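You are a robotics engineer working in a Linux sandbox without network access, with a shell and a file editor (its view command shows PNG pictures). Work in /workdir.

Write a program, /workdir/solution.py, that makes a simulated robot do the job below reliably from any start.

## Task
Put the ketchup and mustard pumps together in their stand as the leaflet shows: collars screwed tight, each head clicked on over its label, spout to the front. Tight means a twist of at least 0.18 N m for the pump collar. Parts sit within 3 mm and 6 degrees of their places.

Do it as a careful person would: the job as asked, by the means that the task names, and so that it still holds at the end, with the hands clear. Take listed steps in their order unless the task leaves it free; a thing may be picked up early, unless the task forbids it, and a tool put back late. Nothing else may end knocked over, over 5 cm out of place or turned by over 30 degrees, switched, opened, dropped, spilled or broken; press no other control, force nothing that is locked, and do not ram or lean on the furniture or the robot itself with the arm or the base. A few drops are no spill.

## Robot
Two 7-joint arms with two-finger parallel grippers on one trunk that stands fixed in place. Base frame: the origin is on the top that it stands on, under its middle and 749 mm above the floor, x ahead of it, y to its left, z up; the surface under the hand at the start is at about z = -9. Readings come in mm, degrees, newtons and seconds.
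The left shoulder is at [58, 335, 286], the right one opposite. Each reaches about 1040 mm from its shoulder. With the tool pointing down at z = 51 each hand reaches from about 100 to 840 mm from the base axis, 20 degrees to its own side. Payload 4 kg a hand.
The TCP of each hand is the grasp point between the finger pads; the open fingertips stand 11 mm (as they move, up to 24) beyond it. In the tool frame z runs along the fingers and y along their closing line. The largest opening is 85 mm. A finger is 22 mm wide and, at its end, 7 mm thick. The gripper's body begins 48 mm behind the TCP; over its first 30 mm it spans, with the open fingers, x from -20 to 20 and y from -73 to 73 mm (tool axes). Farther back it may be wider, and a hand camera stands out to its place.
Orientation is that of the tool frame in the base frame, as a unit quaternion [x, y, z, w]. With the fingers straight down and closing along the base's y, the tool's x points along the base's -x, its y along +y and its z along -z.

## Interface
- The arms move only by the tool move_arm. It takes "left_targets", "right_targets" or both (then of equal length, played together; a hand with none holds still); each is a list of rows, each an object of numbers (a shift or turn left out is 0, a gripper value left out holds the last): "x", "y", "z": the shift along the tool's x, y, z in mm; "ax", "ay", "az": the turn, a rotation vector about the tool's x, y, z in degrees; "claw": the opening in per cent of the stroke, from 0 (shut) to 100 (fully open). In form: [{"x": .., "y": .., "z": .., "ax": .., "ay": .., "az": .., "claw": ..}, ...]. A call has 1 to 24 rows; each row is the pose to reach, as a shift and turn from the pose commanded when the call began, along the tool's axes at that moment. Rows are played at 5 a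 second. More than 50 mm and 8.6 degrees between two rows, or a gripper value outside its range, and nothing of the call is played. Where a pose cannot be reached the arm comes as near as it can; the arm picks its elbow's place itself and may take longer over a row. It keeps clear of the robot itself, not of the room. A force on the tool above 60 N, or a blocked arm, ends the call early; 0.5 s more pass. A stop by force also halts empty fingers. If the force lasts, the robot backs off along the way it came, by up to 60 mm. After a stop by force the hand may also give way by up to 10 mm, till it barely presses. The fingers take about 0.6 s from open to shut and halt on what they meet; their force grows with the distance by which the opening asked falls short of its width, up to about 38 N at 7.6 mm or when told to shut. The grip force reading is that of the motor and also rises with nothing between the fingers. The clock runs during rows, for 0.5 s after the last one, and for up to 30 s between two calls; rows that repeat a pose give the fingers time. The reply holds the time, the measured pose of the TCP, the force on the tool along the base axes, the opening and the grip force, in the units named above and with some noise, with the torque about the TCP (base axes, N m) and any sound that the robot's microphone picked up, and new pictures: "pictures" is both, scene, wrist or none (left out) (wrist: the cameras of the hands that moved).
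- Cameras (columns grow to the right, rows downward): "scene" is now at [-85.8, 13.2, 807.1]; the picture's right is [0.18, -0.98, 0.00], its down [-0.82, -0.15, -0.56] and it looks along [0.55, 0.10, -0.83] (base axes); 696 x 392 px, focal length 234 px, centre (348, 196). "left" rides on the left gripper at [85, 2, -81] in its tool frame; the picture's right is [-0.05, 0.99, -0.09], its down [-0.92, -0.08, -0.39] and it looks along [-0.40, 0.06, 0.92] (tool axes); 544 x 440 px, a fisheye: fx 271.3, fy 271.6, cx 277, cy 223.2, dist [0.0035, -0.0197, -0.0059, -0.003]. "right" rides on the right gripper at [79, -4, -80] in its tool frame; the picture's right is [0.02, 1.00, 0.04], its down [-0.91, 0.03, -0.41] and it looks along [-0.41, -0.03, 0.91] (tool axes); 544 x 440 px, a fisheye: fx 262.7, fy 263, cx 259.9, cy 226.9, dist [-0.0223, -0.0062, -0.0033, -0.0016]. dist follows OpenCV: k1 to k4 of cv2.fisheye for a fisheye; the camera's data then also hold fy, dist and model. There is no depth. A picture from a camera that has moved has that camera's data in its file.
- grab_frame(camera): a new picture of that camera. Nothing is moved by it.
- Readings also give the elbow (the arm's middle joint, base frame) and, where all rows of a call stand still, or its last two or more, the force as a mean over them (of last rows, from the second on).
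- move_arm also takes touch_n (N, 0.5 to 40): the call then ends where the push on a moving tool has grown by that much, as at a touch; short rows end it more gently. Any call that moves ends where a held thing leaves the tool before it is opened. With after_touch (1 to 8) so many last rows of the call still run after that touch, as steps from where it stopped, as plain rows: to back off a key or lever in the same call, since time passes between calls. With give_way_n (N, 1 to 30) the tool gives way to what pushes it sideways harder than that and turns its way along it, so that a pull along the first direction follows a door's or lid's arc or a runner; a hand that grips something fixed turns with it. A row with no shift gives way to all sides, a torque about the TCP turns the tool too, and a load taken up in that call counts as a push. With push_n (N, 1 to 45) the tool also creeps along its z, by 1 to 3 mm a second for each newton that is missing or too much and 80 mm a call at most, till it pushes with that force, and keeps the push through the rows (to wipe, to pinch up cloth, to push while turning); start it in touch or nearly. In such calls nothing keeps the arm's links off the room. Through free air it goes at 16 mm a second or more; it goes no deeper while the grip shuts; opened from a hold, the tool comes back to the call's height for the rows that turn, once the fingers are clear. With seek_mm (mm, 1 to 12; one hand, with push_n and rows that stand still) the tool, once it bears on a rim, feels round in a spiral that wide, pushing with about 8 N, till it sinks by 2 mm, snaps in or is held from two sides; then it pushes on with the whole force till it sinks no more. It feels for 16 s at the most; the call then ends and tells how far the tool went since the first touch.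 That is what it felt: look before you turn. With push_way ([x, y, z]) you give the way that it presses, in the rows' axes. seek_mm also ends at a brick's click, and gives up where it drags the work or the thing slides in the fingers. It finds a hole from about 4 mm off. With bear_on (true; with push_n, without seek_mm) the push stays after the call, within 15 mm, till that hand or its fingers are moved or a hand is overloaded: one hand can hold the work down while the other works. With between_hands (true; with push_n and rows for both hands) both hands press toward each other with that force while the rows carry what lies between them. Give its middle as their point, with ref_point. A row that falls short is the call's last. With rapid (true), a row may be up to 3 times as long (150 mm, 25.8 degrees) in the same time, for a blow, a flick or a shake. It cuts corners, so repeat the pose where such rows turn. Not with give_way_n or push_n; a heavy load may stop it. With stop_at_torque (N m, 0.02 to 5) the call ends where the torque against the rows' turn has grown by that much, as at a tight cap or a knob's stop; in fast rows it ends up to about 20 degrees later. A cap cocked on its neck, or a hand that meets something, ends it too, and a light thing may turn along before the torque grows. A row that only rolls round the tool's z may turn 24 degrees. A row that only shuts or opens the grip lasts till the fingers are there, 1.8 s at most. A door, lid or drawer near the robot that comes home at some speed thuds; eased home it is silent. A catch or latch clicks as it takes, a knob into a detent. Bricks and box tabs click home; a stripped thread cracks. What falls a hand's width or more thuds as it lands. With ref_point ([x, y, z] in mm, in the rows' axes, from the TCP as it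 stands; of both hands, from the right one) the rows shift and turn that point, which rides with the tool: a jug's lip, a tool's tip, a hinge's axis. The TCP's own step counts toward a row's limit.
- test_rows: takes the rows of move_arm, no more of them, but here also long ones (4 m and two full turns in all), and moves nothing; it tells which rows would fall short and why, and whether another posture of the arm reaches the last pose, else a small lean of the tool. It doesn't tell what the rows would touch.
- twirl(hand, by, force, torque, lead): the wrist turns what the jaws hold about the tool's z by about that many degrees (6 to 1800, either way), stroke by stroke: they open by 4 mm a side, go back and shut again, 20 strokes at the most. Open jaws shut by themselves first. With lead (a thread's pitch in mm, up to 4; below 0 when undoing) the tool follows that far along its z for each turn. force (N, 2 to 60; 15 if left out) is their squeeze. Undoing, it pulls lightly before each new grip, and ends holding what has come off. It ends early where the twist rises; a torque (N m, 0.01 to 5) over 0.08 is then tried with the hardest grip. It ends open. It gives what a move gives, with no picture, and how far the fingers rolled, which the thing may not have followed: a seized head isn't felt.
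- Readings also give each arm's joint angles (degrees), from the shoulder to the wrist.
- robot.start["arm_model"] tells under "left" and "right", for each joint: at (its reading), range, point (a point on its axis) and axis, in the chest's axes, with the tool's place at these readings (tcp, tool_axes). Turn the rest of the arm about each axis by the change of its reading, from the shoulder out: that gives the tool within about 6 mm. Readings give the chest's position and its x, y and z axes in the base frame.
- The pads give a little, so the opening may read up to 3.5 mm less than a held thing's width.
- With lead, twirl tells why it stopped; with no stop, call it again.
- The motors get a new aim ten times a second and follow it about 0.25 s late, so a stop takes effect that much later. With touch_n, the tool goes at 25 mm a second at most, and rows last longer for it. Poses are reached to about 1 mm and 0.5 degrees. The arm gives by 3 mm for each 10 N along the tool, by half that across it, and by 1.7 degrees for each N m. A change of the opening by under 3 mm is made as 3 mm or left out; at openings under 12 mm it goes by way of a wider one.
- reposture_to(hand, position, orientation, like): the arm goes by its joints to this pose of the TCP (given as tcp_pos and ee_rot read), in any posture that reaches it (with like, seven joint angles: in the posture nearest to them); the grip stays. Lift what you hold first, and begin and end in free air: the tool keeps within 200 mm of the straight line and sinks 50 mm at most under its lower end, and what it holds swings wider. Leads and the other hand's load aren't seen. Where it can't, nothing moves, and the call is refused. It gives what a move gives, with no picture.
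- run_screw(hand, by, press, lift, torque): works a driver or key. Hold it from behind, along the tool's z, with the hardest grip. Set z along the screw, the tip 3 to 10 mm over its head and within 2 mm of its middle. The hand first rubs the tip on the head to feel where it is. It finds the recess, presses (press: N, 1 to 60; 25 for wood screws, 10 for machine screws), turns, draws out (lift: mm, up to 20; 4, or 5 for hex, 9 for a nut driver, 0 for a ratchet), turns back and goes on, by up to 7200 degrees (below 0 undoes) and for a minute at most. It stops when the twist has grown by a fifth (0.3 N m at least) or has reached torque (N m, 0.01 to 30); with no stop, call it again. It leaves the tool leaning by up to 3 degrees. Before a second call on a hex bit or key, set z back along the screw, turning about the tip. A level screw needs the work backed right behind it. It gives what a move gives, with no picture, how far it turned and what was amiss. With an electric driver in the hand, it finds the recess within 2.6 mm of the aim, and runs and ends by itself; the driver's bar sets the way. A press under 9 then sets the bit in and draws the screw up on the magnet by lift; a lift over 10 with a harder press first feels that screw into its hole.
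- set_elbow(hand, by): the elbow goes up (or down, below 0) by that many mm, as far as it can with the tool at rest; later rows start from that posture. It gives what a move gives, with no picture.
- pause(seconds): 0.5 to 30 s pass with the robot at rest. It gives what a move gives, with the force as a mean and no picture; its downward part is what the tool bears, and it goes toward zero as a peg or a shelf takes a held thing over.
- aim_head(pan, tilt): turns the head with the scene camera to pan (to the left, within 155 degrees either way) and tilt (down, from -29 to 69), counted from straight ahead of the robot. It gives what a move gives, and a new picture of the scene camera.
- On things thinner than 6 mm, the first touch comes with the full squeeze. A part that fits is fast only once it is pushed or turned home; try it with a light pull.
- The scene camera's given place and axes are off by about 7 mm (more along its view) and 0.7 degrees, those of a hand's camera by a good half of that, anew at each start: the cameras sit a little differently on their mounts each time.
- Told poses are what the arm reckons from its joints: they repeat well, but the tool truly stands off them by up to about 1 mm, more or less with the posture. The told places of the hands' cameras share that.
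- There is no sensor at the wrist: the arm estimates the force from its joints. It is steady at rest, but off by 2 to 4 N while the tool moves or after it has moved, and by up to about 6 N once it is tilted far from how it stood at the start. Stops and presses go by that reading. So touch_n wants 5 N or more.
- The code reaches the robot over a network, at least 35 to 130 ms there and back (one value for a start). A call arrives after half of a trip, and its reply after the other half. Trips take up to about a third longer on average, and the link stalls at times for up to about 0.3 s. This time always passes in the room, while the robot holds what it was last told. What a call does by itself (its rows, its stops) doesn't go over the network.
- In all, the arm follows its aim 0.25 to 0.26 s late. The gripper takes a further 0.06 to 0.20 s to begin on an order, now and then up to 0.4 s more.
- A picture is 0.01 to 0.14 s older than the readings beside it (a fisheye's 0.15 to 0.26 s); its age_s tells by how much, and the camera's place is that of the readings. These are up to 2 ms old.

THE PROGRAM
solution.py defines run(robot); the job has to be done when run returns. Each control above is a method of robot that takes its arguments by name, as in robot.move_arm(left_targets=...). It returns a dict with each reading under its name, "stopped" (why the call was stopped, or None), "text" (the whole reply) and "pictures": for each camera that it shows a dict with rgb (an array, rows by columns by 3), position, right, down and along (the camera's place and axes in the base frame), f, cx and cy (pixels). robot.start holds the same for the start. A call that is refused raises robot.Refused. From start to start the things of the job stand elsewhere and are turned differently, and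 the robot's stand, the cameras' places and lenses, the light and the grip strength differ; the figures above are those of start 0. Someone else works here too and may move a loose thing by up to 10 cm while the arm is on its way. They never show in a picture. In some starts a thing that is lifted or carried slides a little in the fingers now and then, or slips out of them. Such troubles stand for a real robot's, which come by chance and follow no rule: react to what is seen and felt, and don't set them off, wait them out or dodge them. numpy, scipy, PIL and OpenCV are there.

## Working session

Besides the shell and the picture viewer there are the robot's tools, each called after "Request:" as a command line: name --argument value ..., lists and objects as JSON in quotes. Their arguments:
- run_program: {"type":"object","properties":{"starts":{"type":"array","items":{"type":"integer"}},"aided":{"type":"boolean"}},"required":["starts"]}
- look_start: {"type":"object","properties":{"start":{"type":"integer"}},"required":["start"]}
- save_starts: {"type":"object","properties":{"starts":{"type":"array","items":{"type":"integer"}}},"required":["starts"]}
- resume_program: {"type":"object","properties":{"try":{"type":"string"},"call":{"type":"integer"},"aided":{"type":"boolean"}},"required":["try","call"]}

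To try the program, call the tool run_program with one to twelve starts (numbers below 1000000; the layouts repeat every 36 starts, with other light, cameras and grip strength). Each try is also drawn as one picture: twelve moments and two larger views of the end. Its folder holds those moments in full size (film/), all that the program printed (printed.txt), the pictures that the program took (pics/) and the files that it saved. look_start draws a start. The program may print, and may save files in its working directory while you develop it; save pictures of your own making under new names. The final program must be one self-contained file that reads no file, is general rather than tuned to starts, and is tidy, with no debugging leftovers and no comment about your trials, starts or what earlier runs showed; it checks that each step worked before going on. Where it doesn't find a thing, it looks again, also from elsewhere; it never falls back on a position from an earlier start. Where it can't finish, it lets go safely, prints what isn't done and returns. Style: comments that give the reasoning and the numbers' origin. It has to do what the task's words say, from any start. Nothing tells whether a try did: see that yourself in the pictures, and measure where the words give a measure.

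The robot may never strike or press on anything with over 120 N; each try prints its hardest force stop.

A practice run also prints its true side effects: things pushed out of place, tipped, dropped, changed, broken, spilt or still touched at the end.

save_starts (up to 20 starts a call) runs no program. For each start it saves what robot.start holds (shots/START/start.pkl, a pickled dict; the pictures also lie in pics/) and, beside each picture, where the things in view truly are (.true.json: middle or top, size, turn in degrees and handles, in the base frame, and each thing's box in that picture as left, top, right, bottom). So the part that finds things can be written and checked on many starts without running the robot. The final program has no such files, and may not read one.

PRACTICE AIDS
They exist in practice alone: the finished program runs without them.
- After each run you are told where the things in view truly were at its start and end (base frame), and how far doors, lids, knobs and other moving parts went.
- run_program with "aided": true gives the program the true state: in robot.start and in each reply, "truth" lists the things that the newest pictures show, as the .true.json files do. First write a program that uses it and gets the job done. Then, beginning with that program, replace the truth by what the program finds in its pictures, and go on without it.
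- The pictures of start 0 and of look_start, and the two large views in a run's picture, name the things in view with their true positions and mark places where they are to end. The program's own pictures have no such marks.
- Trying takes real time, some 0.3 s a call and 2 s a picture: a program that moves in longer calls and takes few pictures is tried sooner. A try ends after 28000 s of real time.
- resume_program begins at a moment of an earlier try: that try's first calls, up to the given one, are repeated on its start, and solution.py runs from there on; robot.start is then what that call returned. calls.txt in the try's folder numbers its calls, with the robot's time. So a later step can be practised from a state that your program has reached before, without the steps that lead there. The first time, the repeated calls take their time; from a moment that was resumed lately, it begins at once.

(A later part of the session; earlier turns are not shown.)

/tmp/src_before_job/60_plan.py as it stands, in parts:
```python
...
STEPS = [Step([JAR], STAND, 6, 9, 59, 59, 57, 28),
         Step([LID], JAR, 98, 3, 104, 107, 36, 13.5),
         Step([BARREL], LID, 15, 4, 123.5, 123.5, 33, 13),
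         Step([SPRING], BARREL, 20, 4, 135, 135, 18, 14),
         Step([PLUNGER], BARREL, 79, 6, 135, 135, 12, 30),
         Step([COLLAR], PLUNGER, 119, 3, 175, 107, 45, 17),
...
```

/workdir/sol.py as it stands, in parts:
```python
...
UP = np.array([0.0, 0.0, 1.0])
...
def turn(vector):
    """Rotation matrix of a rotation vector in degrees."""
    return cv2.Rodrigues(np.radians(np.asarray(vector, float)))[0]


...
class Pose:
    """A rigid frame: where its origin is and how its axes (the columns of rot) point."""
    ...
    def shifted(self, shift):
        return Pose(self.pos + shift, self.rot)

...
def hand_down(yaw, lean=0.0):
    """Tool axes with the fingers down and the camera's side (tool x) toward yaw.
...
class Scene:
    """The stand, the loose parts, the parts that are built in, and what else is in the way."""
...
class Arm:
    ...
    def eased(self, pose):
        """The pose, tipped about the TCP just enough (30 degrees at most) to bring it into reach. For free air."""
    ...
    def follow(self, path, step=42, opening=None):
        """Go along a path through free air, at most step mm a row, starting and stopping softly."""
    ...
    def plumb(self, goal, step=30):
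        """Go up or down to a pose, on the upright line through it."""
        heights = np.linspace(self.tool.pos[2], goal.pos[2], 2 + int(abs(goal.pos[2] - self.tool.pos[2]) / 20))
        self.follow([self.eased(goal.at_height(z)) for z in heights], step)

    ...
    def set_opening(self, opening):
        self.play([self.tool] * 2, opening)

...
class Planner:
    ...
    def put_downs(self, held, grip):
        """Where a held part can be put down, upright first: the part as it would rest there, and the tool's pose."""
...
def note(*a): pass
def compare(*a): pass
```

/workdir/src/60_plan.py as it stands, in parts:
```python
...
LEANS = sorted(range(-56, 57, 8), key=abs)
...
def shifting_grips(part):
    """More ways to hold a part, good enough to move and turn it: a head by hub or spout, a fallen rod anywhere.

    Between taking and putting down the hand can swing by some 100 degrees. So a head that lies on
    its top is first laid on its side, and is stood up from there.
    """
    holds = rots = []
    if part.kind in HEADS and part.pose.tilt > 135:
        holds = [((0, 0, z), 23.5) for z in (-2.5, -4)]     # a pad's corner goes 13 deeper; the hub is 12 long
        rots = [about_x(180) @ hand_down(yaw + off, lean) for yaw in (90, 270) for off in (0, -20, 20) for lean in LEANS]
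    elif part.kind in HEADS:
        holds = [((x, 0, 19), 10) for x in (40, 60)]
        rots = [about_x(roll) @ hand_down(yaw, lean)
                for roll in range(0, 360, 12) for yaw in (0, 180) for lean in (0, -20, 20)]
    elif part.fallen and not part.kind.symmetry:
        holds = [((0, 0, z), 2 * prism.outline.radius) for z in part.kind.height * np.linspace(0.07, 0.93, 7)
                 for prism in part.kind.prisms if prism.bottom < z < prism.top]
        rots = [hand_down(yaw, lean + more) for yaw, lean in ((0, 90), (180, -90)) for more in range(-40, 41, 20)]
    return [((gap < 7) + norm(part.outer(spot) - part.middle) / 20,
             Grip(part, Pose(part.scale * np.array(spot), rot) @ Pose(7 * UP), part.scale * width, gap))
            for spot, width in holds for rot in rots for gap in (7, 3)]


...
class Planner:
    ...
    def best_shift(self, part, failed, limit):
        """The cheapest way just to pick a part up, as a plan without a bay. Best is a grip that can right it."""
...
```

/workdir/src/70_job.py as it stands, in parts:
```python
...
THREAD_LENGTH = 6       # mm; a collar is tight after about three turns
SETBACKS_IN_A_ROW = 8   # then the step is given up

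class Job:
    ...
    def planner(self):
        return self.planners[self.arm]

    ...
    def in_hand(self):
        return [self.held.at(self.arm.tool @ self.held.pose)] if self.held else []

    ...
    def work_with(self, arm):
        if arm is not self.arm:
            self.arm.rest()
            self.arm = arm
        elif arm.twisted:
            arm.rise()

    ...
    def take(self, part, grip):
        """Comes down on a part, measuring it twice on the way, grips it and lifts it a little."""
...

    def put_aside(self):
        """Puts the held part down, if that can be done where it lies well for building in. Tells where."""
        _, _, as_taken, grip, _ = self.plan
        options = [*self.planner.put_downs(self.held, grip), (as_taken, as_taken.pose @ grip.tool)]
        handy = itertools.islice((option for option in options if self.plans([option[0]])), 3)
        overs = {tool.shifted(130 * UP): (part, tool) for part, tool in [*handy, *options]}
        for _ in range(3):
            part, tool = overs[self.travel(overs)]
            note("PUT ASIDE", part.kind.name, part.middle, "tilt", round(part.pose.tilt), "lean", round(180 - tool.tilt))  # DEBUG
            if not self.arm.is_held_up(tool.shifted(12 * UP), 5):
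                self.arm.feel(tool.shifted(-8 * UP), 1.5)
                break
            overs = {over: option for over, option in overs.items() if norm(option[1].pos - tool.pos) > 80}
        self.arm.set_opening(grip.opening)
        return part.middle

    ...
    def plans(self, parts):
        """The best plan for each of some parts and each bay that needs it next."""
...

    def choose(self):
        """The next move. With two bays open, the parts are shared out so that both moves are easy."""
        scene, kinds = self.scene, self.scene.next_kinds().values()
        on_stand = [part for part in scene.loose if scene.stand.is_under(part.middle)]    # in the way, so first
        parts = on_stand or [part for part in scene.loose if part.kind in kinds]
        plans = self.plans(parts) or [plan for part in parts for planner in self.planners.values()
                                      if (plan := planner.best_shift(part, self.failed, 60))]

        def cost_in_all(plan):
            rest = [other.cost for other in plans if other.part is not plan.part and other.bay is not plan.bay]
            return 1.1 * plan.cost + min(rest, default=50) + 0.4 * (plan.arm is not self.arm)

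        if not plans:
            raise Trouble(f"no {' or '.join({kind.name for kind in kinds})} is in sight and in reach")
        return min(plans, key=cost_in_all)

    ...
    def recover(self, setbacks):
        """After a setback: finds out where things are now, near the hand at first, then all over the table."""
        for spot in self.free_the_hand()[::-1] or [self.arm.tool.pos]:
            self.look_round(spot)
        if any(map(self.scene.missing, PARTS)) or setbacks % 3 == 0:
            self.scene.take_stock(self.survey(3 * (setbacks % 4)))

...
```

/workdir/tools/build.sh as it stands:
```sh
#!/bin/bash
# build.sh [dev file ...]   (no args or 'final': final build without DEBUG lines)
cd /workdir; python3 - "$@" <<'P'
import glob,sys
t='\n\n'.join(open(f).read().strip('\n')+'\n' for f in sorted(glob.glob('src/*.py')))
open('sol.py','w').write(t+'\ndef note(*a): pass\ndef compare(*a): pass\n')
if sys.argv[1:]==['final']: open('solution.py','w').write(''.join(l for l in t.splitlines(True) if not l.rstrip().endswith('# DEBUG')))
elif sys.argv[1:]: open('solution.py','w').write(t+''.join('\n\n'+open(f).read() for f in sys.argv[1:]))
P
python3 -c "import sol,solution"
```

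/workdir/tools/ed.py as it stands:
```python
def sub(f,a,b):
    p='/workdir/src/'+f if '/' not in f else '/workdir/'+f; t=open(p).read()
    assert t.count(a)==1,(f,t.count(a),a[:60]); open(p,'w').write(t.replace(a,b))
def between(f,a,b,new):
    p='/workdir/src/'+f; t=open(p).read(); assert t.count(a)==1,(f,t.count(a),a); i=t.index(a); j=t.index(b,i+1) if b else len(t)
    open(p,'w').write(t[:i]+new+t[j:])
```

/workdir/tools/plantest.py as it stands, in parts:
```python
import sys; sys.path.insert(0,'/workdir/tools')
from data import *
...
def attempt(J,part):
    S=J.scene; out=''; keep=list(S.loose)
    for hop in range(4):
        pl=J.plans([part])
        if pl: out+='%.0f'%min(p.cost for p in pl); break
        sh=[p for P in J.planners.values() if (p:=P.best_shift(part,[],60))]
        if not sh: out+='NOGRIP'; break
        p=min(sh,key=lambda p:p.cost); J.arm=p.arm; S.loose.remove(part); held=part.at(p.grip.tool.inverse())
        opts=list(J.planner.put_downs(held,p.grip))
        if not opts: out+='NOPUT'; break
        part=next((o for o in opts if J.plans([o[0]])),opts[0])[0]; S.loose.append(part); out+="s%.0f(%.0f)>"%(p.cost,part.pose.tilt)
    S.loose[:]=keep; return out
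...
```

```bash
cd /workdir && cat > /tmp/e4.py <<'E'
import sys; sys.path.insert(0,'/workdir/tools')
from ed import *
f='60_plan.py'
sub(f,'for x in (40, 60)]','for x in (34, 55)]')
sub(f,'for roll in range(0, 360, 12) for','for roll in range(0, 360, 9) for')
f='70_job.py'
sub(f,'''        handy = itertools.islice((option for option in options if self.plans([option[0]])), 3)
        overs = {tool.shifted(130 * UP): (part, tool) for part, tool in [*handy, *options]}
''','''        handy = (option for moves in (self.plans, self.shifts) for option in options if moves([option[0]]))
        overs = {tool.shifted(130 * UP): (part, tool) for part, tool in [*itertools.islice(handy, 3), *options]}
''')
sub(f,'''    def choose(self):''','''    def shifts(self, parts):
        """For parts that can't be built in as they lie: each arm's best plan to pick them up."""
        return [plan for part in parts for planner in self.planners.values()
                if (plan := planner.best_shift(part, self.failed, 60))]

    def choose(self):''')
sub(f,'''        plans = self.plans(parts) or [plan for part in parts for planner in self.planners.values()
                                      if (plan := planner.best_shift(part, self.failed, 60))]
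''','''        plans = self.plans(parts) or self.shifts(parts)
''')
sub('tools/plantest.py','''next((o for o in opts if J.plans([o[0]])),opts[0])''','''next((o for m in (J.plans,J.shifts) for o in opts if m([o[0]])),opts[0])''')
E
python3 /tmp/e4.py && tools/build.sh && timeout 570 python3 tools/plantest.py head 0 5 2>&1 | head -24
```

```text
0: he5:s23(92)>s30(77)>s15(2)>1 he5:s23(92)>s26(77)>s15(2)>4 12s worst 3
1: he5:NOGRIP [ketc c3] he5:s29(92)>s22(2)>0 11s worst 2
2: [must c4] he5:s23(92)>s26(77)>s15(2)>1 he5:s23(92)>s21(2)>1 8s worst 3
3: [jar c5] he5:s23(92)>s29(77)>s15(2)>0 he5:s23(92)>s26(77)>s15(2)>1 16s worst 3
4: he5:s23(92)>s27(77)>s15(2)>1 he5:s23(92)>s26(77)>s15(2)>0 10s worst 3
5: [barr c3] [spri c3] he5:s23(92)>s29(77)>s15(2)>1 [ketc c8] he5:s23(92)>s21(2)>2 31s worst 3
6: he5:s23(92)>s29(77)>s15(2)>1 he5:s23(92)>s26(77)>s16(2)>2 9s worst 3
7: he5:s23(92)>s32(2)>2 [ketc c5] he5:s23(92)>s26(77)>s15(2)>0 34s worst 3
8: [jar c8] [coll c6] he5:s23(92)>s26(77)>s15(2)>0 he5:s23(92)>s27(77)>s24(77)>s24(77)> 23s worst 4
9: he5:s23(92)>s26(77)>s15(2)>1 he5:s23(92)>s29(77)>s15(2)>1 13s worst 3
10: [jar c6] [coll c3] he5:s23(92)>s26(77)>s17(2)>0 he5:s23(92)>s21(2)>1 12s worst 3
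11: [must c4] he5:s23(92)>s29(77)>s24(77)>s15(2)> he5:s23(92)>s26(77)>s15(2)>4 13s worst 4
12: he5:s23(92)>s29(77)>s15(2)>0 he5:s25(92)>s21(2)>0 18s worst 3
13: he5:s23(92)>s21(2)>1 he5:s23(92)>s29(77)>s15(2)>2 9s worst 3
14: he5:s23(92)>s29(77)>s24(77)>s15(2)> he5:s24(92)>s26(77)>s24(77)>s24(77)> 12s worst 5
15: he5:s23(92)>s21(2)>1 he5:s23(92)>s21(2)>0 7s worst 2
16: [jar c4] [barr c3] he5:s23(92)>s35(77)>s15(2)>0 he5:s23(92)>s30(77)>s27(2)>1 18s worst 3
17: he5:s23(92)>s28(77)>s15(2)>2 he5:s23(92)>s32(77)>s15(2)>1 10s worst 3
18 no stand
19: he5:s23(92)>s32(2)>4 he5:s23(92)>s29(77)>s15(2)>3 22s worst 3
```

```bash
cd /workdir && cat > /tmp/e5.py <<'E'
import sys; sys.path.insert(0,'/workdir/tools')
from ed import *
f='60_plan.py'
sub(f,'hand_down(yaw + off, lean) for yaw in (90, 270) for off in (0, -20, 20) for lean in LEANS]','hand_down(yaw, lean) for yaw in range(0, 360, 18) for lean in LEANS]')
f='70_job.py'
sub(f,'''        handy = (option for moves in (self.plans, self.shifts) for option in options if moves([option[0]]))
        overs = {tool.shifted(130 * UP): (part, tool) for part, tool in [*itertools.islice(handy, 3), *options]}
''','''        handy = list(itertools.islice((option for option in options if self.plans(option[:1])), 3))
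        handy = handy or sorted(options[:20], key=lambda option: min((plan.cost for plan in self.shifts(option[:1])),
                                                                     default=np.inf))
        overs = {tool.shifted(130 * UP): (part, tool) for part, tool in [*handy, *options]}
''')
sub(f,'SETBACKS_IN_A_ROW = 8   #','SETBACKS_IN_A_ROW = 10  #')
sub('tools/plantest.py','''next((o for m in (J.plans,J.shifts) for o in opts if m([o[0]])),opts[0])''','''(next((o for o in opts if J.plans([o[0]])),None) or min(opts[:20],key=lambda o:min([p.cost for p in J.shifts(o[:1])]+[999])))''')
E
python3 /tmp/e5.py && tools/build.sh && timeout 570 python3 tools/plantest.py head 0 5 2>&1 | head -24
cat > dev/flip.py <<'E'
# harness: only drops heads and rights them again
STEPS[:]=STEPS[-1:]
_build=Job.build_in; _D=dict(n=0)
def _flipping(self,plan):
    if not plan.bay: return _build(self,plan)
    rng=_D.setdefault('rng',np.random.default_rng(int(self.robot.start['pictures']['scene']['rgb'].sum())))
    _,arm,part,grip,bay=self.plan=plan; _D['n']+=1
    note('RIGHTED',part.kind.name); compare('x1 righted',part)
    if _D['n']>3 or _S['n']>900: self.to_do=lambda:[]; return
    self.work_with(arm); self.take(part,grip); arm.plumb(arm.tool.shifted(25*UP))
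    axis=self.in_hand[0].pose.rot[:,0]
    arm.follow([arm.eased(Pose(arm.tool.pos,turn(axis*rng.choice([-1,1])*rng.uniform(25,45))@arm.tool.rot))]); note('DROP head')
    arm.set_opening(grip.opening+10); arm.plumb(arm.tool.shifted(30*UP))
    self.recover(1)
Job.build_in=_flipping
_nk=Scene.next_kinds
def _one(self):
    k=_nk(self); h=HEADS[int(abs(self.stand.scale)*1e5)%2]; return {h:h} if k else {}
Scene.next_kinds=_one
E
```

```text
0: he5:s23(92)>s21(2)>4 he5:s23(92)>s21(2)>1 27s worst 11
1: he5:s37(177)>s23(92)>s21(2)>1 [ketc c3] he5:s29(92)>s21(2)>1 45s worst 25
2: [must c4] he5:s23(92)>s21(2)>0 he5:s23(92)>s21(2)>1 25s worst 13
3: [jar c5] he5:s23(177)>s23(177)>s23(177)>s23(177)> he5:s23(177)>s23(177)>s23(177)>s23(177)> 81s worst 36
4: he5:s23(177)>s23(177)>s23(177)>s23(177)> he5:s23(177)>s23(177)>s23(177)>s23(177)> 79s worst 42
5: [barr c3] [spri c3] he5:s23(92)>s21(2)>2 [ketc c8] he5:s23(92)>s21(2)>0 47s worst 11
6: he5:s23(177)>s23(177)>s23(177)>s23(177)> he5:s23(177)>s23(177)>s23(177)>s23(177)> 87s worst 43
7: he5:s23(177)>s23(177)>s23(177)>s23(177)> [ketc c5] he5:s23(92)>s26(77)>s15(2)>0 80s worst 35
8: [jar c8] [coll c6] he5:s23(177)>s23(177)>s23(177)>s23(177)> he5:s23(92)>s26(77)>s15(2)>0 73s worst 40
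9: he5:s23(177)>s23(177)>s23(177)>s23(177)> he5:s23(177)>s23(92)>s26(77)>s15(2)> 70s worst 35
10: [jar c6] [coll c3] he5:s23(92)>s21(2)>0 he5:s23(92)>s21(2)>1 30s worst 12
11: [must c4] he5:s23(177)>s23(177)>s23(177)>s23(177)> he5:s23(177)>s23(177)>s23(177)>s23(177)> 86s worst 40
12: he5:s23(177)>s23(92)>s21(2)>0 he5:s25(92)>s21(2)>0 47s worst 23
13: he5:s23(92)>s21(2)>1 he5:s23(92)>s21(2)>1 26s worst 11
14: he5:s23(177)>s23(177)>s23(177)>s23(177)> he5:s23(177)>s23(177)>s23(177)>s23(177)> 85s worst 42
15: he5:s23(92)>s21(2)>0 he5:s23(92)>s21(2)>0 27s worst 12
16: [jar c4] [barr c3] he5:s23(177)>s23(177)>s23(177)>s23(177)> he5:s23(92)>s21(2)>4 62s worst 37
17: he5:s23(177)>s23(177)>s23(177)>s23(177)> he5:s23(177)>s23(177)>s23(177)>s23(177)> 79s worst 43
18 no stand
19: he5:s23(92)>s21(2)>4 he5:s23(92)>s21(2)>3 36s worst 10
```

```bash
cd /workdir && cat > /tmp/e6.py <<'E'
import sys; sys.path.insert(0,'/workdir/tools')
from ed import *
f='70_job.py'
between(f,'    def put_aside(self):','        for _ in range(3):\n            part, tool = overs','''    def handiest(self, options):
        """Of some ways to put a part down, those from which it can be built in, or else best be turned further."""
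        def effort(option):
            return option[0].pose.tilt / 5 + min((plan.cost for plan in self.shifts(option[:1])), default=np.inf)

        ready = itertools.islice((option for option in options if self.plans(option[:1])), 3)
        return list(ready) or sorted(options[:20], key=effort)

    def put_aside(self):
        """Puts the held part down, if need be where it was taken from. Tells where."""
        _, _, as_taken, grip, _ = self.plan
        options = [*self.planner.put_downs(self.held, grip), (as_taken, as_taken.pose @ grip.tool)]
        overs = {tool.shifted(130 * UP): (part, tool) for part, tool in self.handiest(options) + options}
''')
sub('tools/plantest.py','''(next((o for o in opts if J.plans([o[0]])),None) or min(opts[:20],key=lambda o:min([p.cost for p in J.shifts(o[:1])]+[999])))''','J.handiest(opts)[0]')
sub('tools/plantest.py','''"s%.0f(%.0f)>"%(p.cost,part.pose.tilt)''','''"s%.0f(%.0f,%d)>"%(p.cost,part.pose.tilt,sum(o[0].pose.tilt<part.pose.tilt+1 for o in opts))''')
E
python3 /tmp/e6.py && tools/build.sh && timeout 570 python3 tools/plantest.py head 0 5 2>&1 | head -24
```

```text
0: he5:s23(92,16)>s21(2,22)>4 he5:s23(92,15)>s21(2,23)>1 28s worst 11
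1: he5:s37(177,30)>s23(92,8)>s21(2,21)>1 [ketc c3] he5:s29(92,10)>s21(2,21)>1 46s worst 26
2: [must c4] he5:s23(92,18)>s21(2,30)>0 he5:s23(92,4)>s21(2,30)>1 26s worst 13
3: [jar c5] he5:s23(92,11)>s26(77,29)>s15(2,24)>0 he5:s23(92,12)>s26(77,30)>s15(2,23)>0 48s worst 19
4: he5:s23(92,17)>s26(77,30)>s15(2,18)>1 he5:s23(92,10)>s26(77,30)>s15(2,30)>0 40s worst 19
5: [barr c3] [spri c3] he5:s23(92,16)>s21(2,21)>2 [ketc c8] he5:s23(92,11)>s21(2,21)>0 48s worst 11
6: he5:s23(92,10)>s26(77,30)>s15(2,20)>1 he5:s23(92,9)>s26(77,30)>s15(2,21)>1 43s worst 21
7: he5:s23(92,14)>s26(77,30)>s15(2,27)>0 [ketc c5] he5:s23(92,20)>s26(77,30)>s15(2,26)>0 65s worst 18
8: [jar c8] [coll c6] he5:s23(92,10)>s26(77,30)>s15(2,21)>0 he5:s23(92,20)>s26(77,30)>s15(2,19)>0 54s worst 20
9: he5:s23(92,13)>s26(77,30)>s15(2,30)>0 he5:s23(92,13)>s26(77,30)>s15(2,23)>0 45s worst 19
10: [jar c6] [coll c3] he5:s23(92,9)>s21(2,23)>0 he5:s23(92,15)>s21(2,21)>1 31s worst 12
11: [must c4] he5:s23(92,10)>s26(77,30)>s15(2,22)>0 he5:s23(92,13)>s26(77,30)>s15(2,20)>0 46s worst 20
12: he5:s23(92,8)>s26(77,30)>s15(2,25)>0 he5:s25(92,9)>s21(2,24)>0 46s worst 22
13: he5:s23(92,10)>s21(2,22)>1 he5:s23(92,10)>s21(2,14)>1 27s worst 12
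14: he5:s23(92,17)>s26(77,30)>s15(2,25)>0 he5:s23(92,18)>s26(77,30)>s15(2,23)>1 41s worst 19
15: he5:s23(92,13)>s21(2,20)>0 he5:s23(92,9)>s21(2,18)>0 27s worst 12
16: [jar c4] [barr c3] he5:s23(92,11)>s26(77,30)>s15(2,21)>1 he5:s23(92,15)>s21(2,28)>4 42s worst 18
17: he5:s23(92,10)>s26(77,30)>s15(2,30)>2 he5:s23(92,4)>s26(77,21)>s15(2,8)>1 44s worst 21
18 no stand
19: he5:s23(92,14)>s21(2,26)>4 he5:s23(92,3)>s21(2,17)>3 36s worst 11
```

```bash
cd /workdir && tools/build.sh dev/log.py dev/flip.py
```

```text
(no output)
```

Request:
run_program --starts '[144,146,148,150,153,171]' --aided true

```text
start 144: the program ran to its end; ended at 1342 s after 827 calls; force stops 0; side effects: sp head1 on the floor; picture: runs/027_start144/film.png
truly, at the start (base frame, mm): sauce jar middle [663.0, -295.0, 44.0], turned -62.0 degrees; pump lid middle [625.0, -213.0, 8.0], turned 126.0 degrees; pump barrel middle [576.0, -136.0, 51.0], turned 50.0 degrees; pump spring middle [668.0, -69.0, 20.0], turned 55.0 degrees; pump plunger middle [711.0, -176.0, 43.0], turned 6.0 degrees; sauce jar middle [197.0, 253.0, 44.0], turned -59.0 degrees; pump lid middle [254.0, 167.0, 8.0], turned -146.0 degrees; pump barrel middle [352.0, 208.0, 55.0], turned 151.0 degrees; pump spring middle [370.0, 97.0, 20.0], turned -87.0 degrees; pump plunger middle [317.0, 261.0, 43.0], turned 44.0 degrees; pump collar middle [782.0, -188.0, 8.0], turned 124.0 degrees; ketchup pump head middle [782.0, -240.0, 13.0], turned 118.0 degrees; pump collar middle [349.0, 294.0, 8.0], turned -40.0 degrees; mustard pump head middle [302.0, 331.0, 13.0], turned 124.0 degrees; sauce pump leaflet middle [435.0, -430.0, 123.0], turned 116.0 degrees; mustard pump tray middle [284.0, 239.0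, 5.0], turned 124.0 degrees
truly, at the end (base frame, mm): sauce jar middle [663.0, -295.0, 44.0], turned -62.0 degrees; pump lid middle [625.0, -213.0, 8.0], turned 126.0 degrees; pump barrel middle [576.0, -136.0, 51.0], turned 50.0 degrees; pump spring middle [668.0, -69.0, 20.0], turned 55.0 degrees; pump plunger middle [711.0, -176.0, 43.0], turned 6.0 degrees; sauce jar middle [196.0, 256.0, 44.0], turned -59.0 degrees; pump lid middle [253.0, 170.0, 8.0], turned -145.0 degrees; pump barrel middle [351.0, 211.0, 55.0], turned 151.0 degrees; pump spring middle [370.0, 97.0, 20.0], turned -87.0 degrees; pump plunger middle [315.0, 265.0, 43.0], turned 45.0 degrees; pump collar middle [782.0, -188.0, 8.0], turned 124.0 degrees; ketchup pump head middle [782.0, -240.0, 13.0], turned 118.0 degrees; pump collar middle [347.0, 297.0, 8.0], turned -40.0 degrees; mustard pump head middle [646.0, 512.0, -738.0], turned -58.0 degrees; sauce pump leaflet middle [435.0, -430.0, 123.0], turned 116.0 degrees
Setback: the fingers missed the mustard head.
Setback: a collar beside the mustard head has moved.
Setback: the fingers met something on their way to the mustard head.
Setback: the mustard head lay so that it has to be put down and gripped anew.
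Setback: the left arm did not get through: stopped in row 13 (left hand): the held thing left the tool; the commanded pose is now the measured one.
Setback: no mustard head is in sight and in reach.
Setback: no mustard head is in sight and in reach.
Setback: no mustard head is in sight and in reach.
Setback: no mustard head is in sight and in reach.
Setback: no mustard head is in sight and in reach.
Not done: building in the mustard pump's head; building in the ketchup pump's head.

start 146: the program ran to its end; ended at 1348 s after 849 calls; force stops 0; side effects: none; picture: runs/027_start146/film.png
truly, at the start (base frame, mm): sauce jar middle [461.0, -156.0, 46.0], turned 62.0 degrees; pump lid middle [489.0, -57.0, 9.0], turned 64.0 degrees; pump barrel middle [647.0, 14.0, 53.0], turned 64.0 degrees; pump spring middle [591.0, -94.0, 26.0], turned 174.0 degrees; pump plunger middle [617.0, -211.0, 45.0], turned -116.0 degrees; sauce jar middle [468.0, 509.0, 46.0], turned -79.0 degrees; pump lid middle [482.0, 424.0, 9.0], turned -86.0 degrees; pump barrel middle [670.0, 322.0, 53.0], turned -91.0 degrees; pump spring middle [509.0, 326.0, 22.0], turned 165.0 degrees; pump plunger middle [572.0, 463.0, 45.0], turned -15.0 degrees; pump collar middle [645.0, -107.0, 9.0], turned -91.0 degrees; ketchup pump head middle [591.0, -183.0, 14.0], turned 82.0 degrees; pump collar middle [620.0, 462.0, 9.0], turned -74.0 degrees; mustard pump head middle [517.0, 607.0, 6.0], turned -114.0 degrees; sauce pump leaflet middle [231.0, -59.0, 123.0], turned 86.0 degrees; sauce pump stand middle [490.0, 185.0, 22.0], turned 90.0 degrees
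truly, at the end (base frame, mm): sauce jar middle [461.0, -156.0, 46.0], turned 62.0 degrees; pump lid middle [489.0, -57.0, 9.0], turned 64.0 degrees; pump barrel middle [647.0, 14.0, 53.0], turned 64.0 degrees; pump spring middle [591.0, -94.0, 26.0], turned 174.0 degrees; pump plunger middle [617.0, -211.0, 45.0], turned -116.0 degrees; sauce jar middle [468.0, 509.0, 46.0], turned -79.0 degrees; pump lid middle [482.0, 424.0, 9.0], turned -86.0 degrees; pump barrel middle [670.0, 322.0, 53.0], turned -91.0 degrees; pump spring middle [509.0, 326.0, 22.0], turned 165.0 degrees; pump plunger middle [572.0, 463.0, 45.0], turned -15.0 degrees; pump collar middle [645.0, -107.0, 9.0], turned -91.0 degrees; ketchup pump head middle [591.0, -183.0, 14.0], turned 82.0 degrees; pump collar middle [620.0, 462.0, 9.0], turned -74.0 degrees; mustard pump head middle [362.0, -279.0, 6.0], turned -34.0 degrees; mustard pump tray middle [533.0, 463.0, 6.0], turned 91.0 degrees
Setback: the mustard head lay so that it has to be put down and gripped anew.
Setback: no mustard head is in sight and in reach.
Setback: the mustard head lay so that it has to be put down and gripped anew.
Setback: the mustard head lay so that it has to be put down and gripped anew.
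Setback: the mustard head lay so that it has to be put down and gripped anew.
Setback: the mustard head lay so that it has to be put down and gripped anew.
Setback: the mustard head lay so that it has to be put down and gripped anew.
Setback: the mustard head lay so that it has to be put down and gripped anew.
Both pumps are put together.

start 148: the program ran to its end; ended at 454 s after 309 calls; force stops 0; side effects: none; picture: runs/027_start148/film.png
truly, at the start (base frame, mm): sauce jar middle [486.0, -229.0, 42.0], turned 118.0 degrees; pump lid middle [430.0, -130.0, 7.0], turned 117.0 degrees; pump barrel middle [472.0, 17.0, 48.0], turned -124.0 degrees; pump spring middle [381.0, 14.0, 19.0], turned 122.0 degrees; pump plunger middle [521.0, -110.0, 41.0], turned -166.0 degrees; sauce jar middle [474.0, 483.0, 42.0], turned -92.0 degrees; pump lid middle [471.0, 408.0, 7.0], turned -91.0 degrees; pump barrel middle [499.0, 604.0, 48.0], turned -99.0 degrees; pump spring middle [651.0, 307.0, 19.0], turned -61.0 degrees; pump plunger middle [572.0, 448.0, 41.0], turned 47.0 degrees; pump collar middle [593.0, -88.0, 7.0], turned -51.0 degrees; ketchup pump head middle [588.0, -238.0, 6.0], turned 161.0 degrees; pump collar middle [639.0, 461.0, 7.0], turned -20.0 degrees; mustard pump head middle [598.0, 511.0, 12.0], turned 89.0 degrees; mustard pump tray middle [534.0, 449.0, 5.0], turned 89.0 degrees; sauce pump leaflet middle [184.0, -29.0, 119.0], turned 85.0 degrees
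truly, at the end (base frame, mm): sauce jar middle [486.0, -229.0, 42.0], turned 118.0 degrees; pump lid middle [430.0, -130.0, 7.0], turned 117.0 degrees; pump barrel middle [472.0, 17.0, 48.0], turned -124.0 degrees; pump spring middle [381.0, 14.0, 19.0], turned 122.0 degrees; pump plunger middle [521.0, -110.0, 41.0], turned -166.0 degrees; sauce jar middle [474.0, 483.0, 42.0], turned -92.0 degrees; pump lid middle [471.0, 408.0, 7.0], turned -91.0 degrees; pump barrel middle [499.0, 604.0, 48.0], turned -99.0 degrees; pump spring middle [651.0, 307.0, 19.0], turned -61.0 degrees; pump plunger middle [572.0, 448.0, 41.0], turned 47.0 degrees; pump collar middle [593.0, -88.0, 7.0], turned -51.0 degrees; ketchup pump head middle [588.0, -238.0, 6.0], turned 161.0 degrees; pump collar middle [639.0, 461.0, 7.0], turned -20.0 degrees; mustard pump head middle [637.0, 69.0, 4.0], turned 60.0 degrees; mustard pump tray middle [534.0, 449.0, 5.0], turned 89.0 degrees
Setback: the mustard head lay so that it has to be put down and gripped anew.
Setback: the mustard head lay so that it has to be put down and gripped anew.
Both pumps are put together.

start 150: the program ran to its end; ended at 693 s after 492 calls; force stops 0; side effects: none; picture: runs/027_start150/film.png
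truly, at the start (base frame, mm): sauce jar middle [495.0, -343.0, 50.0], turned -107.0 degrees; pump lid middle [538.0, -232.0, 16.0], turned -110.0 degrees; pump barrel middle [557.0, -152.0, 57.0], turned -171.0 degrees; pump spring middle [406.0, -216.0, 28.0], turned -124.0 degrees; pump plunger middle [619.0, -298.0, 49.0], turned 130.0 degrees; sauce jar middle [466.0, 346.0, 50.0], turned -75.0 degrees; pump lid middle [506.0, 242.0, 16.0], turned -96.0 degrees; pump barrel middle [481.0, 438.0, 57.0], turned -74.0 degrees; pump spring middle [371.0, 268.0, 28.0], turned 120.0 degrees; pump plunger middle [560.0, 304.0, 49.0], turned -17.0 degrees; pump collar middle [666.0, -329.0, 16.0], turned -58.0 degrees; ketchup pump head middle [620.0, -389.0, 20.0], turned 74.0 degrees; pump collar middle [613.0, 328.0, 16.0], turned 151.0 degrees; mustard pump head middle [591.0, 368.0, 20.0], turned 104.0 degrees; sauce pump stand middle [486.0, 6.0, 28.0], turned 94.0 degrees; sauce pump leaflet middle [259.0, -310.0, 125.0], turned 105.0 degrees
truly, at the end (base frame, mm): sauce jar middle [495.0, -343.0, 50.0], turned -107.0 degrees; pump lid middle [538.0, -232.0, 16.0], turned -110.0 degrees; pump barrel middle [557.0, -152.0, 57.0], turned -171.0 degrees; pump spring middle [406.0, -216.0, 28.0], turned -124.0 degrees; pump plunger middle [619.0, -298.0, 49.0], turned 130.0 degrees; sauce jar middle [466.0, 346.0, 50.0], turned -75.0 degrees; pump lid middle [506.0, 242.0, 16.0], turned -96.0 degrees; pump barrel middle [481.0, 438.0, 57.0], turned -74.0 degrees; pump spring middle [371.0, 268.0, 28.0], turned 120.0 degrees; pump plunger middle [560.0, 303.0, 49.0], turned -17.0 degrees; pump collar middle [666.0, -329.0, 16.0], turned -58.0 degrees;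 ketchup pump head middle [620.0, -389.0, 20.0], turned 74.0 degrees; pump collar middle [613.0, 324.0, 16.0], turned 154.0 degrees; mustard pump head middle [586.0, 350.0, 15.0], turned 35.0 degrees; sauce pump leaflet middle [259.0, -310.0, 125.0], turned 105.0 degrees
Setback: no mustard head is in sight and in reach.
Setback: no mustard head is in sight and in reach.
Setback: no mustard head is in sight and in reach.
Setback: no mustard head is in sight and in reach.
Setback: no mustard head is in sight and in reach.
Setback: no mustard head is in sight and in reach.
Setback: no mustard head is in sight and in reach.
Setback: no mustard head is in sight and in reach.
Setback: no mustard head is in sight and in reach.
Setback: no mustard head is in sight and in reach.
Not done: building in the mustard pump's head; building in the ketchup pump's head.

start 153: the program ran to its end; ended at 629 s after 489 calls; force stops 0; side effects: none; picture: runs/027_start153/film.png
truly, at the start (base frame, mm): sauce jar middle [481.0, -181.0, 44.0], turned -103.0 degrees; pump lid middle [480.0, -75.0, 9.0], turned 54.0 degrees; pump barrel middle [652.0, 38.0, 50.0], turned -43.0 degrees; pump spring middle [588.0, -92.0, 25.0], turned 42.0 degrees; pump plunger middle [560.0, -149.0, 43.0], turned -178.0 degrees; sauce jar middle [464.0, 502.0, 44.0], turned 90.0 degrees; pump lid middle [481.0, 405.0, 9.0], turned -92.0 degrees; pump barrel middle [528.0, 592.0, 50.0], turned 167.0 degrees; pump spring middle [569.0, 441.0, 25.0], turned 83.0 degrees; pump plunger middle [593.0, 413.0, 43.0], turned -108.0 degrees; pump collar middle [614.0, -154.0, 9.0], turned 179.0 degrees; ketchup pump head middle [555.0, -244.0, 9.0], turned -31.0 degrees; pump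 collar middle [628.0, 453.0, 9.0], turned -23.0 degrees; mustard pump head middle [594.0, 505.0, 14.0], turned 91.0 degrees; sauce pump leaflet middle [177.0, -40.0, 124.0], turned 94.0 degrees; ketchup pump tray middle [532.0, -126.0, 7.0], turned 85.0 degrees
truly, at the end (base frame, mm): sauce jar middle [481.0, -181.0, 44.0], turned -103.0 degrees; pump lid middle [480.0, -75.0, 9.0], turned 54.0 degrees; pump barrel middle [652.0, 38.0, 50.0], turned -43.0 degrees; pump spring middle [588.0, -92.0, 25.0], turned 42.0 degrees; pump plunger middle [560.0, -149.0, 43.0], turned -178.0 degrees; sauce jar middle [464.0, 502.0, 44.0], turned 90.0 degrees; pump lid middle [481.0, 405.0, 9.0], turned -92.0 degrees; pump barrel middle [528.0, 592.0, 50.0], turned 167.0 degrees; pump spring middle [569.0, 441.0, 25.0], turned 83.0 degrees; pump plunger middle [593.0, 413.0, 43.0], turned -108.0 degrees; pump collar middle [614.0, -154.0, 9.0], turned 179.0 degrees; ketchup pump head middle [537.0, -237.0, 8.0], turned -96.0 degrees; pump collar middle [628.0, 453.0, 9.0], turned -23.0 degrees; mustard pump head middle [594.0, 505.0, 14.0], turned 91.0 degrees; mustard pump tray middle [532.0, 441.0, 7.0], turned 91.0 degrees
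Setback: no ketchup head is in sight and in reach.
Setback: no ketchup head is in sight and in reach.
Setback: no ketchup head is in sight and in reach.
Setback: no ketchup head is in sight and in reach.
Setback: no ketchup head is in sight and in reach.
Setback: no ketchup head is in sight and in reach.
Setback: no ketchup head is in sight and in reach.
Setback: no ketchup head is in sight and in reach.
Setback: no ketchup head is in sight and in reach.
Setback: no ketchup head is in sight and in reach.
Not done: building in the mustard pump's head; building in the ketchup pump's head.

start 171: the program ran to its end; ended at 2900 s after 1831 calls; force stops 0; side effects: sp head0 on the floor; picture: runs/027_start171/film.png
truly, at the start (base frame, mm): sauce jar middle [453.0, -215.0, 43.0], turned -79.0 degrees; pump lid middle [450.0, -88.0, 7.0], turned -84.0 degrees; pump barrel middle [586.0, -112.0, 54.0], turned 79.0 degrees; pump spring middle [458.0, -10.0, 20.0], turned 95.0 degrees; pump plunger middle [562.0, -147.0, 42.0], turned 132.0 degrees; sauce jar middle [502.0, 457.0, 43.0], turned -91.0 degrees; pump lid middle [508.0, 362.0, 7.0], turned -91.0 degrees; pump barrel middle [532.0, 561.0, 50.0], turned 166.0 degrees; pump spring middle [657.0, 274.0, 20.0], turned -145.0 degrees; pump plunger middle [612.0, 415.0, 42.0], turned -45.0 degrees; pump collar middle [592.0, -185.0, 7.0], turned 7.0 degrees; ketchup pump head middle [448.0, -311.0, 4.0], turned -65.0 degrees; pump collar middle [663.0, 410.0, 7.0], turned 12.0 degrees; mustard pump head middle [637.0, 481.0, 12.0], turned 91.0 degrees; sauce pump leaflet middle [215.0, -62.0, 119.0], turned 97.0 degrees; mustard pump tray middle [573.0, 414.0, 5.0], turned 91.0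 degrees
truly, at the end (base frame, mm): sauce jar middle [453.0, -215.0, 43.0], turned -80.0 degrees; pump lid middle [450.0, -88.0, 7.0], turned -84.0 degrees; pump barrel middle [586.0, -112.0, 54.0], turned 79.0 degrees; pump spring middle [458.0, -10.0, 20.0], turned 95.0 degrees; pump plunger middle [562.0, -147.0, 42.0], turned 132.0 degrees; sauce jar middle [502.0, 457.0, 43.0], turned -91.0 degrees; pump lid middle [508.0, 362.0, 7.0], turned -91.0 degrees; pump barrel middle [532.0, 561.0, 50.0], turned 166.0 degrees; pump spring middle [657.0, 274.0, 20.0], turned -145.0 degrees; pump plunger middle [612.0, 415.0, 42.0], turned -45.0 degrees; pump collar middle [592.0, -185.0, 7.0], turned 7.0 degrees; ketchup pump head middle [1240.0, 281.0, -739.0], turned 86.0 degrees; pump collar middle [663.0, 410.0, 7.0], turned 12.0 degrees; mustard pump head middle [637.0, 481.0, 12.0], turned 91.0 degrees; mustard pump tray middle [573.0, 414.0, 5.0], turned 91.0 degrees
Setback: the ketchup head lay so that it has to be put down and gripped anew.
Setback: the fingers missed the ketchup head.
Setback: there is no clear way for the left arm.
Setback: the ketchup head lay so that it has to be put down and gripped anew.
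Setback: the right arm can't go that way.
Setback: the right arm can't go that way.
Setback: there is no clear way for the right arm.
Setback: the ketchup head lay so that it has to be put down and gripped anew.
Setback: the ketchup head lay so that it has to be put down and gripped anew.
Setback: the ketchup head lay so that it has to be put down and gripped anew.
Setback: the ketchup head lay so that it has to be put down and gripped anew.
Setback: no ketchup head is in sight and in reach.
Setback: no ketchup head is in sight and in reach.
Setback: no ketchup head is in sight and in reach.
Setback: no ketchup head is in sight and in reach.
Setback: no ketchup head is in sight and in reach.
Setback: no ketchup head is in sight and in reach.
Setback: no ketchup head is in sight and in reach.
Setback: no ketchup head is in sight and in reach.
Setback: no ketchup head is in sight and in reach.
Setback: no ketchup head is in sight and in reach.
Not done: building in the mustard pump's head; building in the ketchup pump's head.
```

```bash
cd /workdir; cat > tools/hb.sh <<'E'
#!/bin/bash
# hb.sh run_start : brief of head handling
grep -E "^[0-9]+ |DROP |PLAN|SETBACK|head x1|PUT|credible .*head" /workdir/runs/$1/log.txt | awk '/^[0-9]/{n=$1;next}{print n,$0}' | sed -n '/DROP/,$p' | sed 's/  */ /g' | grep -v -E 'head \[\]$|lay so that' | awk '{k=(/head x1 [0-9]/)?1:0; if(k){last=$0}else{if(last)print last; last=""; print}}' | sed -E 's/moved \[[^]]*\] //; s/(mustard|ketchup) head//g; s/[()]//g; s/\. *,/,/g; s/\.\]/]/g;s/, +/,/g' | cut -c1-${3:-125} | head -${2:-40}
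E
chmod +x tools/hb.sh; tools/hb.sh 027_start144 42; echo; tools/hb.sh 027_start150 12; echo; tools/hb.sh 027_start153 12
```

```text
107 DROP head
125 credible  [[251,328,9],2,0.87,[249,332,14],74,0.55,[250,326,13],78,0.5,[251,325,14],92,0.54,[250,328,17],178,0.74]
125  x1 righted err [ 1.3 1.2 -0.4] yaw 0.8 tilt 2.5/1
133  x1 0.80 err [ 0.9 0.2 -0.6] yaw 0.0 tilt 2.5/1
144 DROP head
163 credible  [[240,369,6],2,0.55,[239,373,10],70,0.54,[240,366,13],84,0.64,[240,366,12],93,0.68,[238,369,13],179,0.52]
163 PLAN  left None cost 21.6 lean 48/45 width 10 open 24
171  x1 0.81 err [ 2.5 -0.8 0.7] yaw 11.2 tilt 98.0/99
176 SETBACK the fingers missed the 
191 credible  [[236,364,5],2,0.56,[236,361,12],75,0.59,[237,362,11],96,0.69,[233,363,13],177,0.55]
191 PLAN  left None cost 32.6 lean 34/73 width 10 open 24
196  x1 0.69 err [ 1.9 -1.1 -0.2] yaw 16.6 tilt 97.5/100
196 SETBACK a collar beside the  has moved
210 credible  [[237,365,6],2,0.55,[237,363,14],82,0.57,[236,361,12],98,0.68,[234,363,13],177,0.55]
210 PLAN  left None cost 35.6 lean 35/73 width 10 open 24
220  x1 0.63 err [ 0.8 -0.2 1.6] yaw 17.4 tilt 99.1/100
224 SETBACK the fingers met something on their way to the 
240 credible  [[238,363,6],2,0.56,[237,361,13],79,0.57,[238,362,13],100,0.73,[235,363,13],178,0.58]
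320 credible  [[237,365,6],2,0.55,[239,369,12],72,0.57,[237,361,12],80,0.6,[237,361,11],95,0.66,[235,365,17],176,0.53]
320 PLAN  left None cost 40.8 lean 44/56 width 10 open 24
330  x1 0.69 err [ 0.8 -0.4 1.2] yaw 18.5 tilt 98.4/99
341 SETBACK the left arm did not get through: stopped in row 13 left hand: the held thing left the tool; the commanded pose i
437 SETBACK no  is in sight and in reach
537 SETBACK no  is in sight and in reach
631 SETBACK no  is in sight and in reach
728 SETBACK no  is in sight and in reach
825 SETBACK no  is in sight and in reach

111 DROP head
129 credible  [[559,327,10],2,0.82,[558,330,19],92,1.14,[562,323,17],78,0.92,[558,330,19],96,1.17,[561,331,18],97,0.6,[560,32
129 SETBACK no  is in sight and in reach
141 SETBACK no  is in sight and in reach
153 SETBACK no  is in sight and in reach
165 credible  [[560,329,18],176,0.53]
165 credible  [[560,329,18],176,0.53]
248 credible  [[558,328,11],2,0.8,[558,330,19],92,1.11,[620,366,16],78,0.51,[562,323,17],76,0.86,[610,376,19],82,0.5,[557,331
248 SETBACK no  is in sight and in reach
263 SETBACK no  is in sight and in reach
275 SETBACK no  is in sight and in reach
369 SETBACK no  is in sight and in reach

112 DROP head
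130 credible  [[ 564,-214,7],3,0.65,[ 563,-215,12],84,1.0,[ 559,-212,12],77,0.61,[ 564,-216,12],87,1.01,[ 560,-218,11],100,0.
130 SETBACK no  is in sight and in reach
142 SETBACK no  is in sight and in reach
154 SETBACK no  is in sight and in reach
248 SETBACK no  is in sight and in reach
260 SETBACK no  is in sight and in reach
272 SETBACK no  is in sight and in reach
369 SETBACK no  is in sight and in reach
381 SETBACK no  is in sight and in reach
393 SETBACK no  is in sight and in reach
487 SETBACK no  is in sight and in reach
```

```bash
cd /workdir && tools/hb.sh 027_start171 200 | grep -v credible | head -52; echo; tools/hb.sh 027_start146 200 | grep -v credible | head -36
```

```text
110 DROP head
129 PLAN  right None cost 23.5 lean 38/140 width 23 open 37
137  x1 0.70 err [-0.8 -1.6 2.5] yaw 1.5 tilt 176.1/173
152 PUT ASIDE  [630.7 28.3 6.9] tilt 92 lean 49
182 PLAN  left None cost 22.5 lean 50/45 width 10 open 24
192  x1 0.72 err [-0. -3. -0.1] yaw 88.9 tilt 94.1/90
197 SETBACK the fingers missed the 
212 PLAN  left None cost 26.0 lean 51/45 width 10 open 24
212 SETBACK there is no clear way for the left arm
304 PLAN  left None cost 27.1 lean 34/73 width 10 open 24
314  x1 0.80 err [ 0. -4.6 -4.9] yaw 86.6 tilt 92.7/90
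328 PUT ASIDE  [365.6 335.1 7.4] tilt 77 lean 26
357 PLAN  right None cost 13.6 lean 31/48 width 10 open 24
365 SETBACK the right arm can't go that way
383 PLAN  right None cost 19.6 lean 31/48 width 10 open 24
391 SETBACK the right arm can't go that way
492 PLAN  right None cost 22.6 lean 39/41 width 10 open 24
495 SETBACK there is no clear way for the right arm
507 PLAN  right None cost 25.6 lean 31/48 width 10 open 24
517  x1 0.80 err [ 3.6 0.2 -0.4] yaw -13.1 tilt 70.7/66
530 PUT ASIDE  [644. 120.7 7.1] tilt 2 lean 47
562  x1 righted err [ 0.6 -1. -1.7] yaw -0.1 tilt 2.5/1
570  x1 0.85 err [-0.4 -0.6 -2.9] yaw 0.3 tilt 2.5/1
580 DROP head
598 PLAN  left None cost 22.2 lean 40/140 width 23 open 37
606  x1 0.91 err [-0.3 2.4 -0.7] yaw 1.1 tilt 177.9/180
619 PUT ASIDE  [341.3 359.5 6.9] tilt 92 lean 48
649 PLAN  left None cost 26.9 lean 35/73 width 10 open 24
657  x1 0.79 err [ 0.9 2.6 -2.2] yaw -87.1 tilt 91.7/90
670 PUT ASIDE  [267.6 288.4 7.4] tilt 77 lean 26
699 PLAN  left None cost 12.7 lean 27/48 width 10 open 24
707  x1 0.73 err [-0.2 3. -2.2] yaw 14.5 tilt 71.6/66
724 PUT ASIDE  [733.4 112.8 7.1] tilt 2 lean 47
834  x1 righted err [ 0.9 0.5 -2.9] yaw -0.0 tilt 2.5/1
844  x1 0.93 err [ 0.9 -0.6 -3.9] yaw 0.0 tilt 2.5/1
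854 DROP head
953 SETBACK no  is in sight and in reach
1053 SETBACK no  is in sight and in reach
1147 SETBACK no  is in sight and in reach
1244 SETBACK no  is in sight and in reach
1341 SETBACK no  is in sight and in reach
1438 SETBACK no  is in sight and in reach
1535 SETBACK no  is in sight and in reach
1632 SETBACK no  is in sight and in reach
1729 SETBACK no  is in sight and in reach
1826 SETBACK no  is in sight and in reach

111 DROP head
130 PLAN  left None cost 24.0 lean 38/140 width 24 open 38
138  x1 0.91 err [-1.4 0.2 1.3] yaw -0.0 tilt 174.5/173
151 PUT ASIDE  [331.9 386.4 9.7] tilt 92 lean 49
181 SETBACK no  is in sight and in reach
193 PLAN  right None cost 34.4 lean 34/73 width 10 open 24
205  x1 0.66 err [ 2.3 -0.5 3.2] yaw -88.8 tilt 88.5/90
219 PUT ASIDE  [320.5 385.1 10.3] tilt 77 lean 26
335 PLAN  left None cost 22.8 lean 30/82 width 10 open 24
345  x1 0.80 err [ 3.6 -1.1 -0.3] yaw -87.9 tilt 90.9/90
359 PUT ASIDE  [248.3 281.2 10.3] tilt 77 lean 26
388 PLAN  right None cost 13.7 lean 30/45 width 10 open 24
400  x1 0.63 err [ 2.2 3.6 -0.3] yaw 14.6 tilt 72.9/66
413 PUT ASIDE  [688.9 132.4 9.9] tilt 2 lean 45
445  x1 righted err [ 0.5 1.2 -0.2] yaw -0.2 tilt 2.5/1
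453  x1 0.91 err [-0.4 1.2 -1.8] yaw -0.1 tilt 2.5/1
463 DROP head
481 PLAN  left None cost 24.5 lean 40/140 width 24 open 38
489  x1 0.88 err [-0.4 1.4 1.3] yaw -0.5 tilt 173.6/173
502 PUT ASIDE  [626.4 138.1 9.7] tilt 92 lean 48
532 PLAN  right None cost 36.6 lean 30/65 width 10 open 24
544  x1 0.68 err [2.7 1.3 1.2] yaw -87.8 tilt 88.0/90
557 PUT ASIDE  [248.3 281.2 10.3] tilt 77 lean 20
670 PLAN  right None cost 13.8 lean 30/45 width 10 open 24
678  x1 0.67 err [-0.5 2.4 -0.9] yaw 13.6 tilt 73.9/66
691 PUT ASIDE  [ 384.9 -216.3 9.9] tilt 2 lean 45
803  x1 righted err [ 0.7 0.2 -1.9] yaw 0.2 tilt 2.5/1
815  x1 0.87 err [ 0.1 0.6 -2.1] yaw 0.0 tilt 2.5/1
825 DROP head
847  x1 righted err [ 1.3 1.6 -2.8] yaw -0.1 tilt 2.5/1
```

```bash
cd /workdir && cat tools/crops.py | head -20; cat tools/replay.py | head -40
```

```text
# crops.py run:n:kind ... : crop round the fitted thing (overlay) or the true thing
import sys; sys.path.insert(0,'/workdir/tools')
from replay import *
ims=[]; Rs={}
for a in sys.argv[1:]:
    d,n,kind=a.split(':'); n=int(n); R=Rs.setdefault(d,Run(d)); F=[t for l,t in R.fits(n) if kind in t.kind.name]
    if F: ims.append(overlay(F[-1],R.view(n),size=330,R=70)); continue
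    got=[]
    for m in R.ns:
        if m>=n:
            for k in R.by[m]['truth']:
                if kind in k['name'] and 'centre' in k and k['tilt']>20 and 'tray' not in k['name']:
                    side=list(R.by[m]['pictures'])[0]; got.append((norm(np.array(R.by[m]['pictures'][side]['position'])-k['centre']),m,k))
        if m>n+110: break
    c=0
    for dist,m,k in sorted(got,key=lambda g:g[0]):
        v=R.view(m); p=v.pixels(np.array(k['centre'],float))
        if v.shows(p,12) and c<2:
            c+=1; kk=330/(2*int(70*270/dist)); print(a,m,k['centre'],k['tilt'])
            ims.append(cv2.warpAffine(v.rgb,np.array([[kk,0,165-kk*p[0]],[0,kk,165-kk*p[1]]]),(330,330),flags=cv2.INTER_CUBIC))
from data import *
import os,re
class Run:
    def __init__(s,d):
        s.d='/workdir/runs/'+d; s.L=pickle.load(open(s.d+'/log.pkl','rb'))
        s.pics=[(n,k,r) for n,name,k,r in s.L['calls'] if r.get('pictures')]
        fs=sorted([f for f in os.listdir(s.d+'/pics') if f.endswith('.png') and not f.startswith('000')],key=lambda f:int(f.split('_')[0]))
        s.files=dict(zip([p[0] for p in s.pics],fs[-len(s.pics):])); s.by={n:r for n,name,k,r in s.L['calls']}
        s.sc=next(f[5] for f in s.L['fits']) if s.L.get('fits') else 1; s.ns=[p[0] for p in s.pics]
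    def view(s,n):
        r=s.by[n]; side=list(r['pictures'])[0]; p=dict(r['pictures'][side]); p['rgb']=cv2.imread(s.d+'/pics/'+s.files[n])[...,::-1]
        v=View(side,p,Pose(r[side+'_tcp_pos'],Rotation.from_quat(r[side+'_ee_rot']).as_matrix()),r[side+'_width'])
        a=s.L['arms'][side]; v.camera=v.told@Pose(a[0],a[1]); v.white=a[2]; return v
    def things(s,n):
        return [Thing(KINDS[kindof(k['name'])],tpose(k,s.sc),s.sc) for k in s.by[n]['truth'] if 'centre' in k and kindof(k['name']) in KINDS]
    def fits(s,n): return [(f[2],Thing(KINDS[f[1]],Pose(f[3],f[4]),f[5])) for f in s.L['fits'] if f[0]==n]
```

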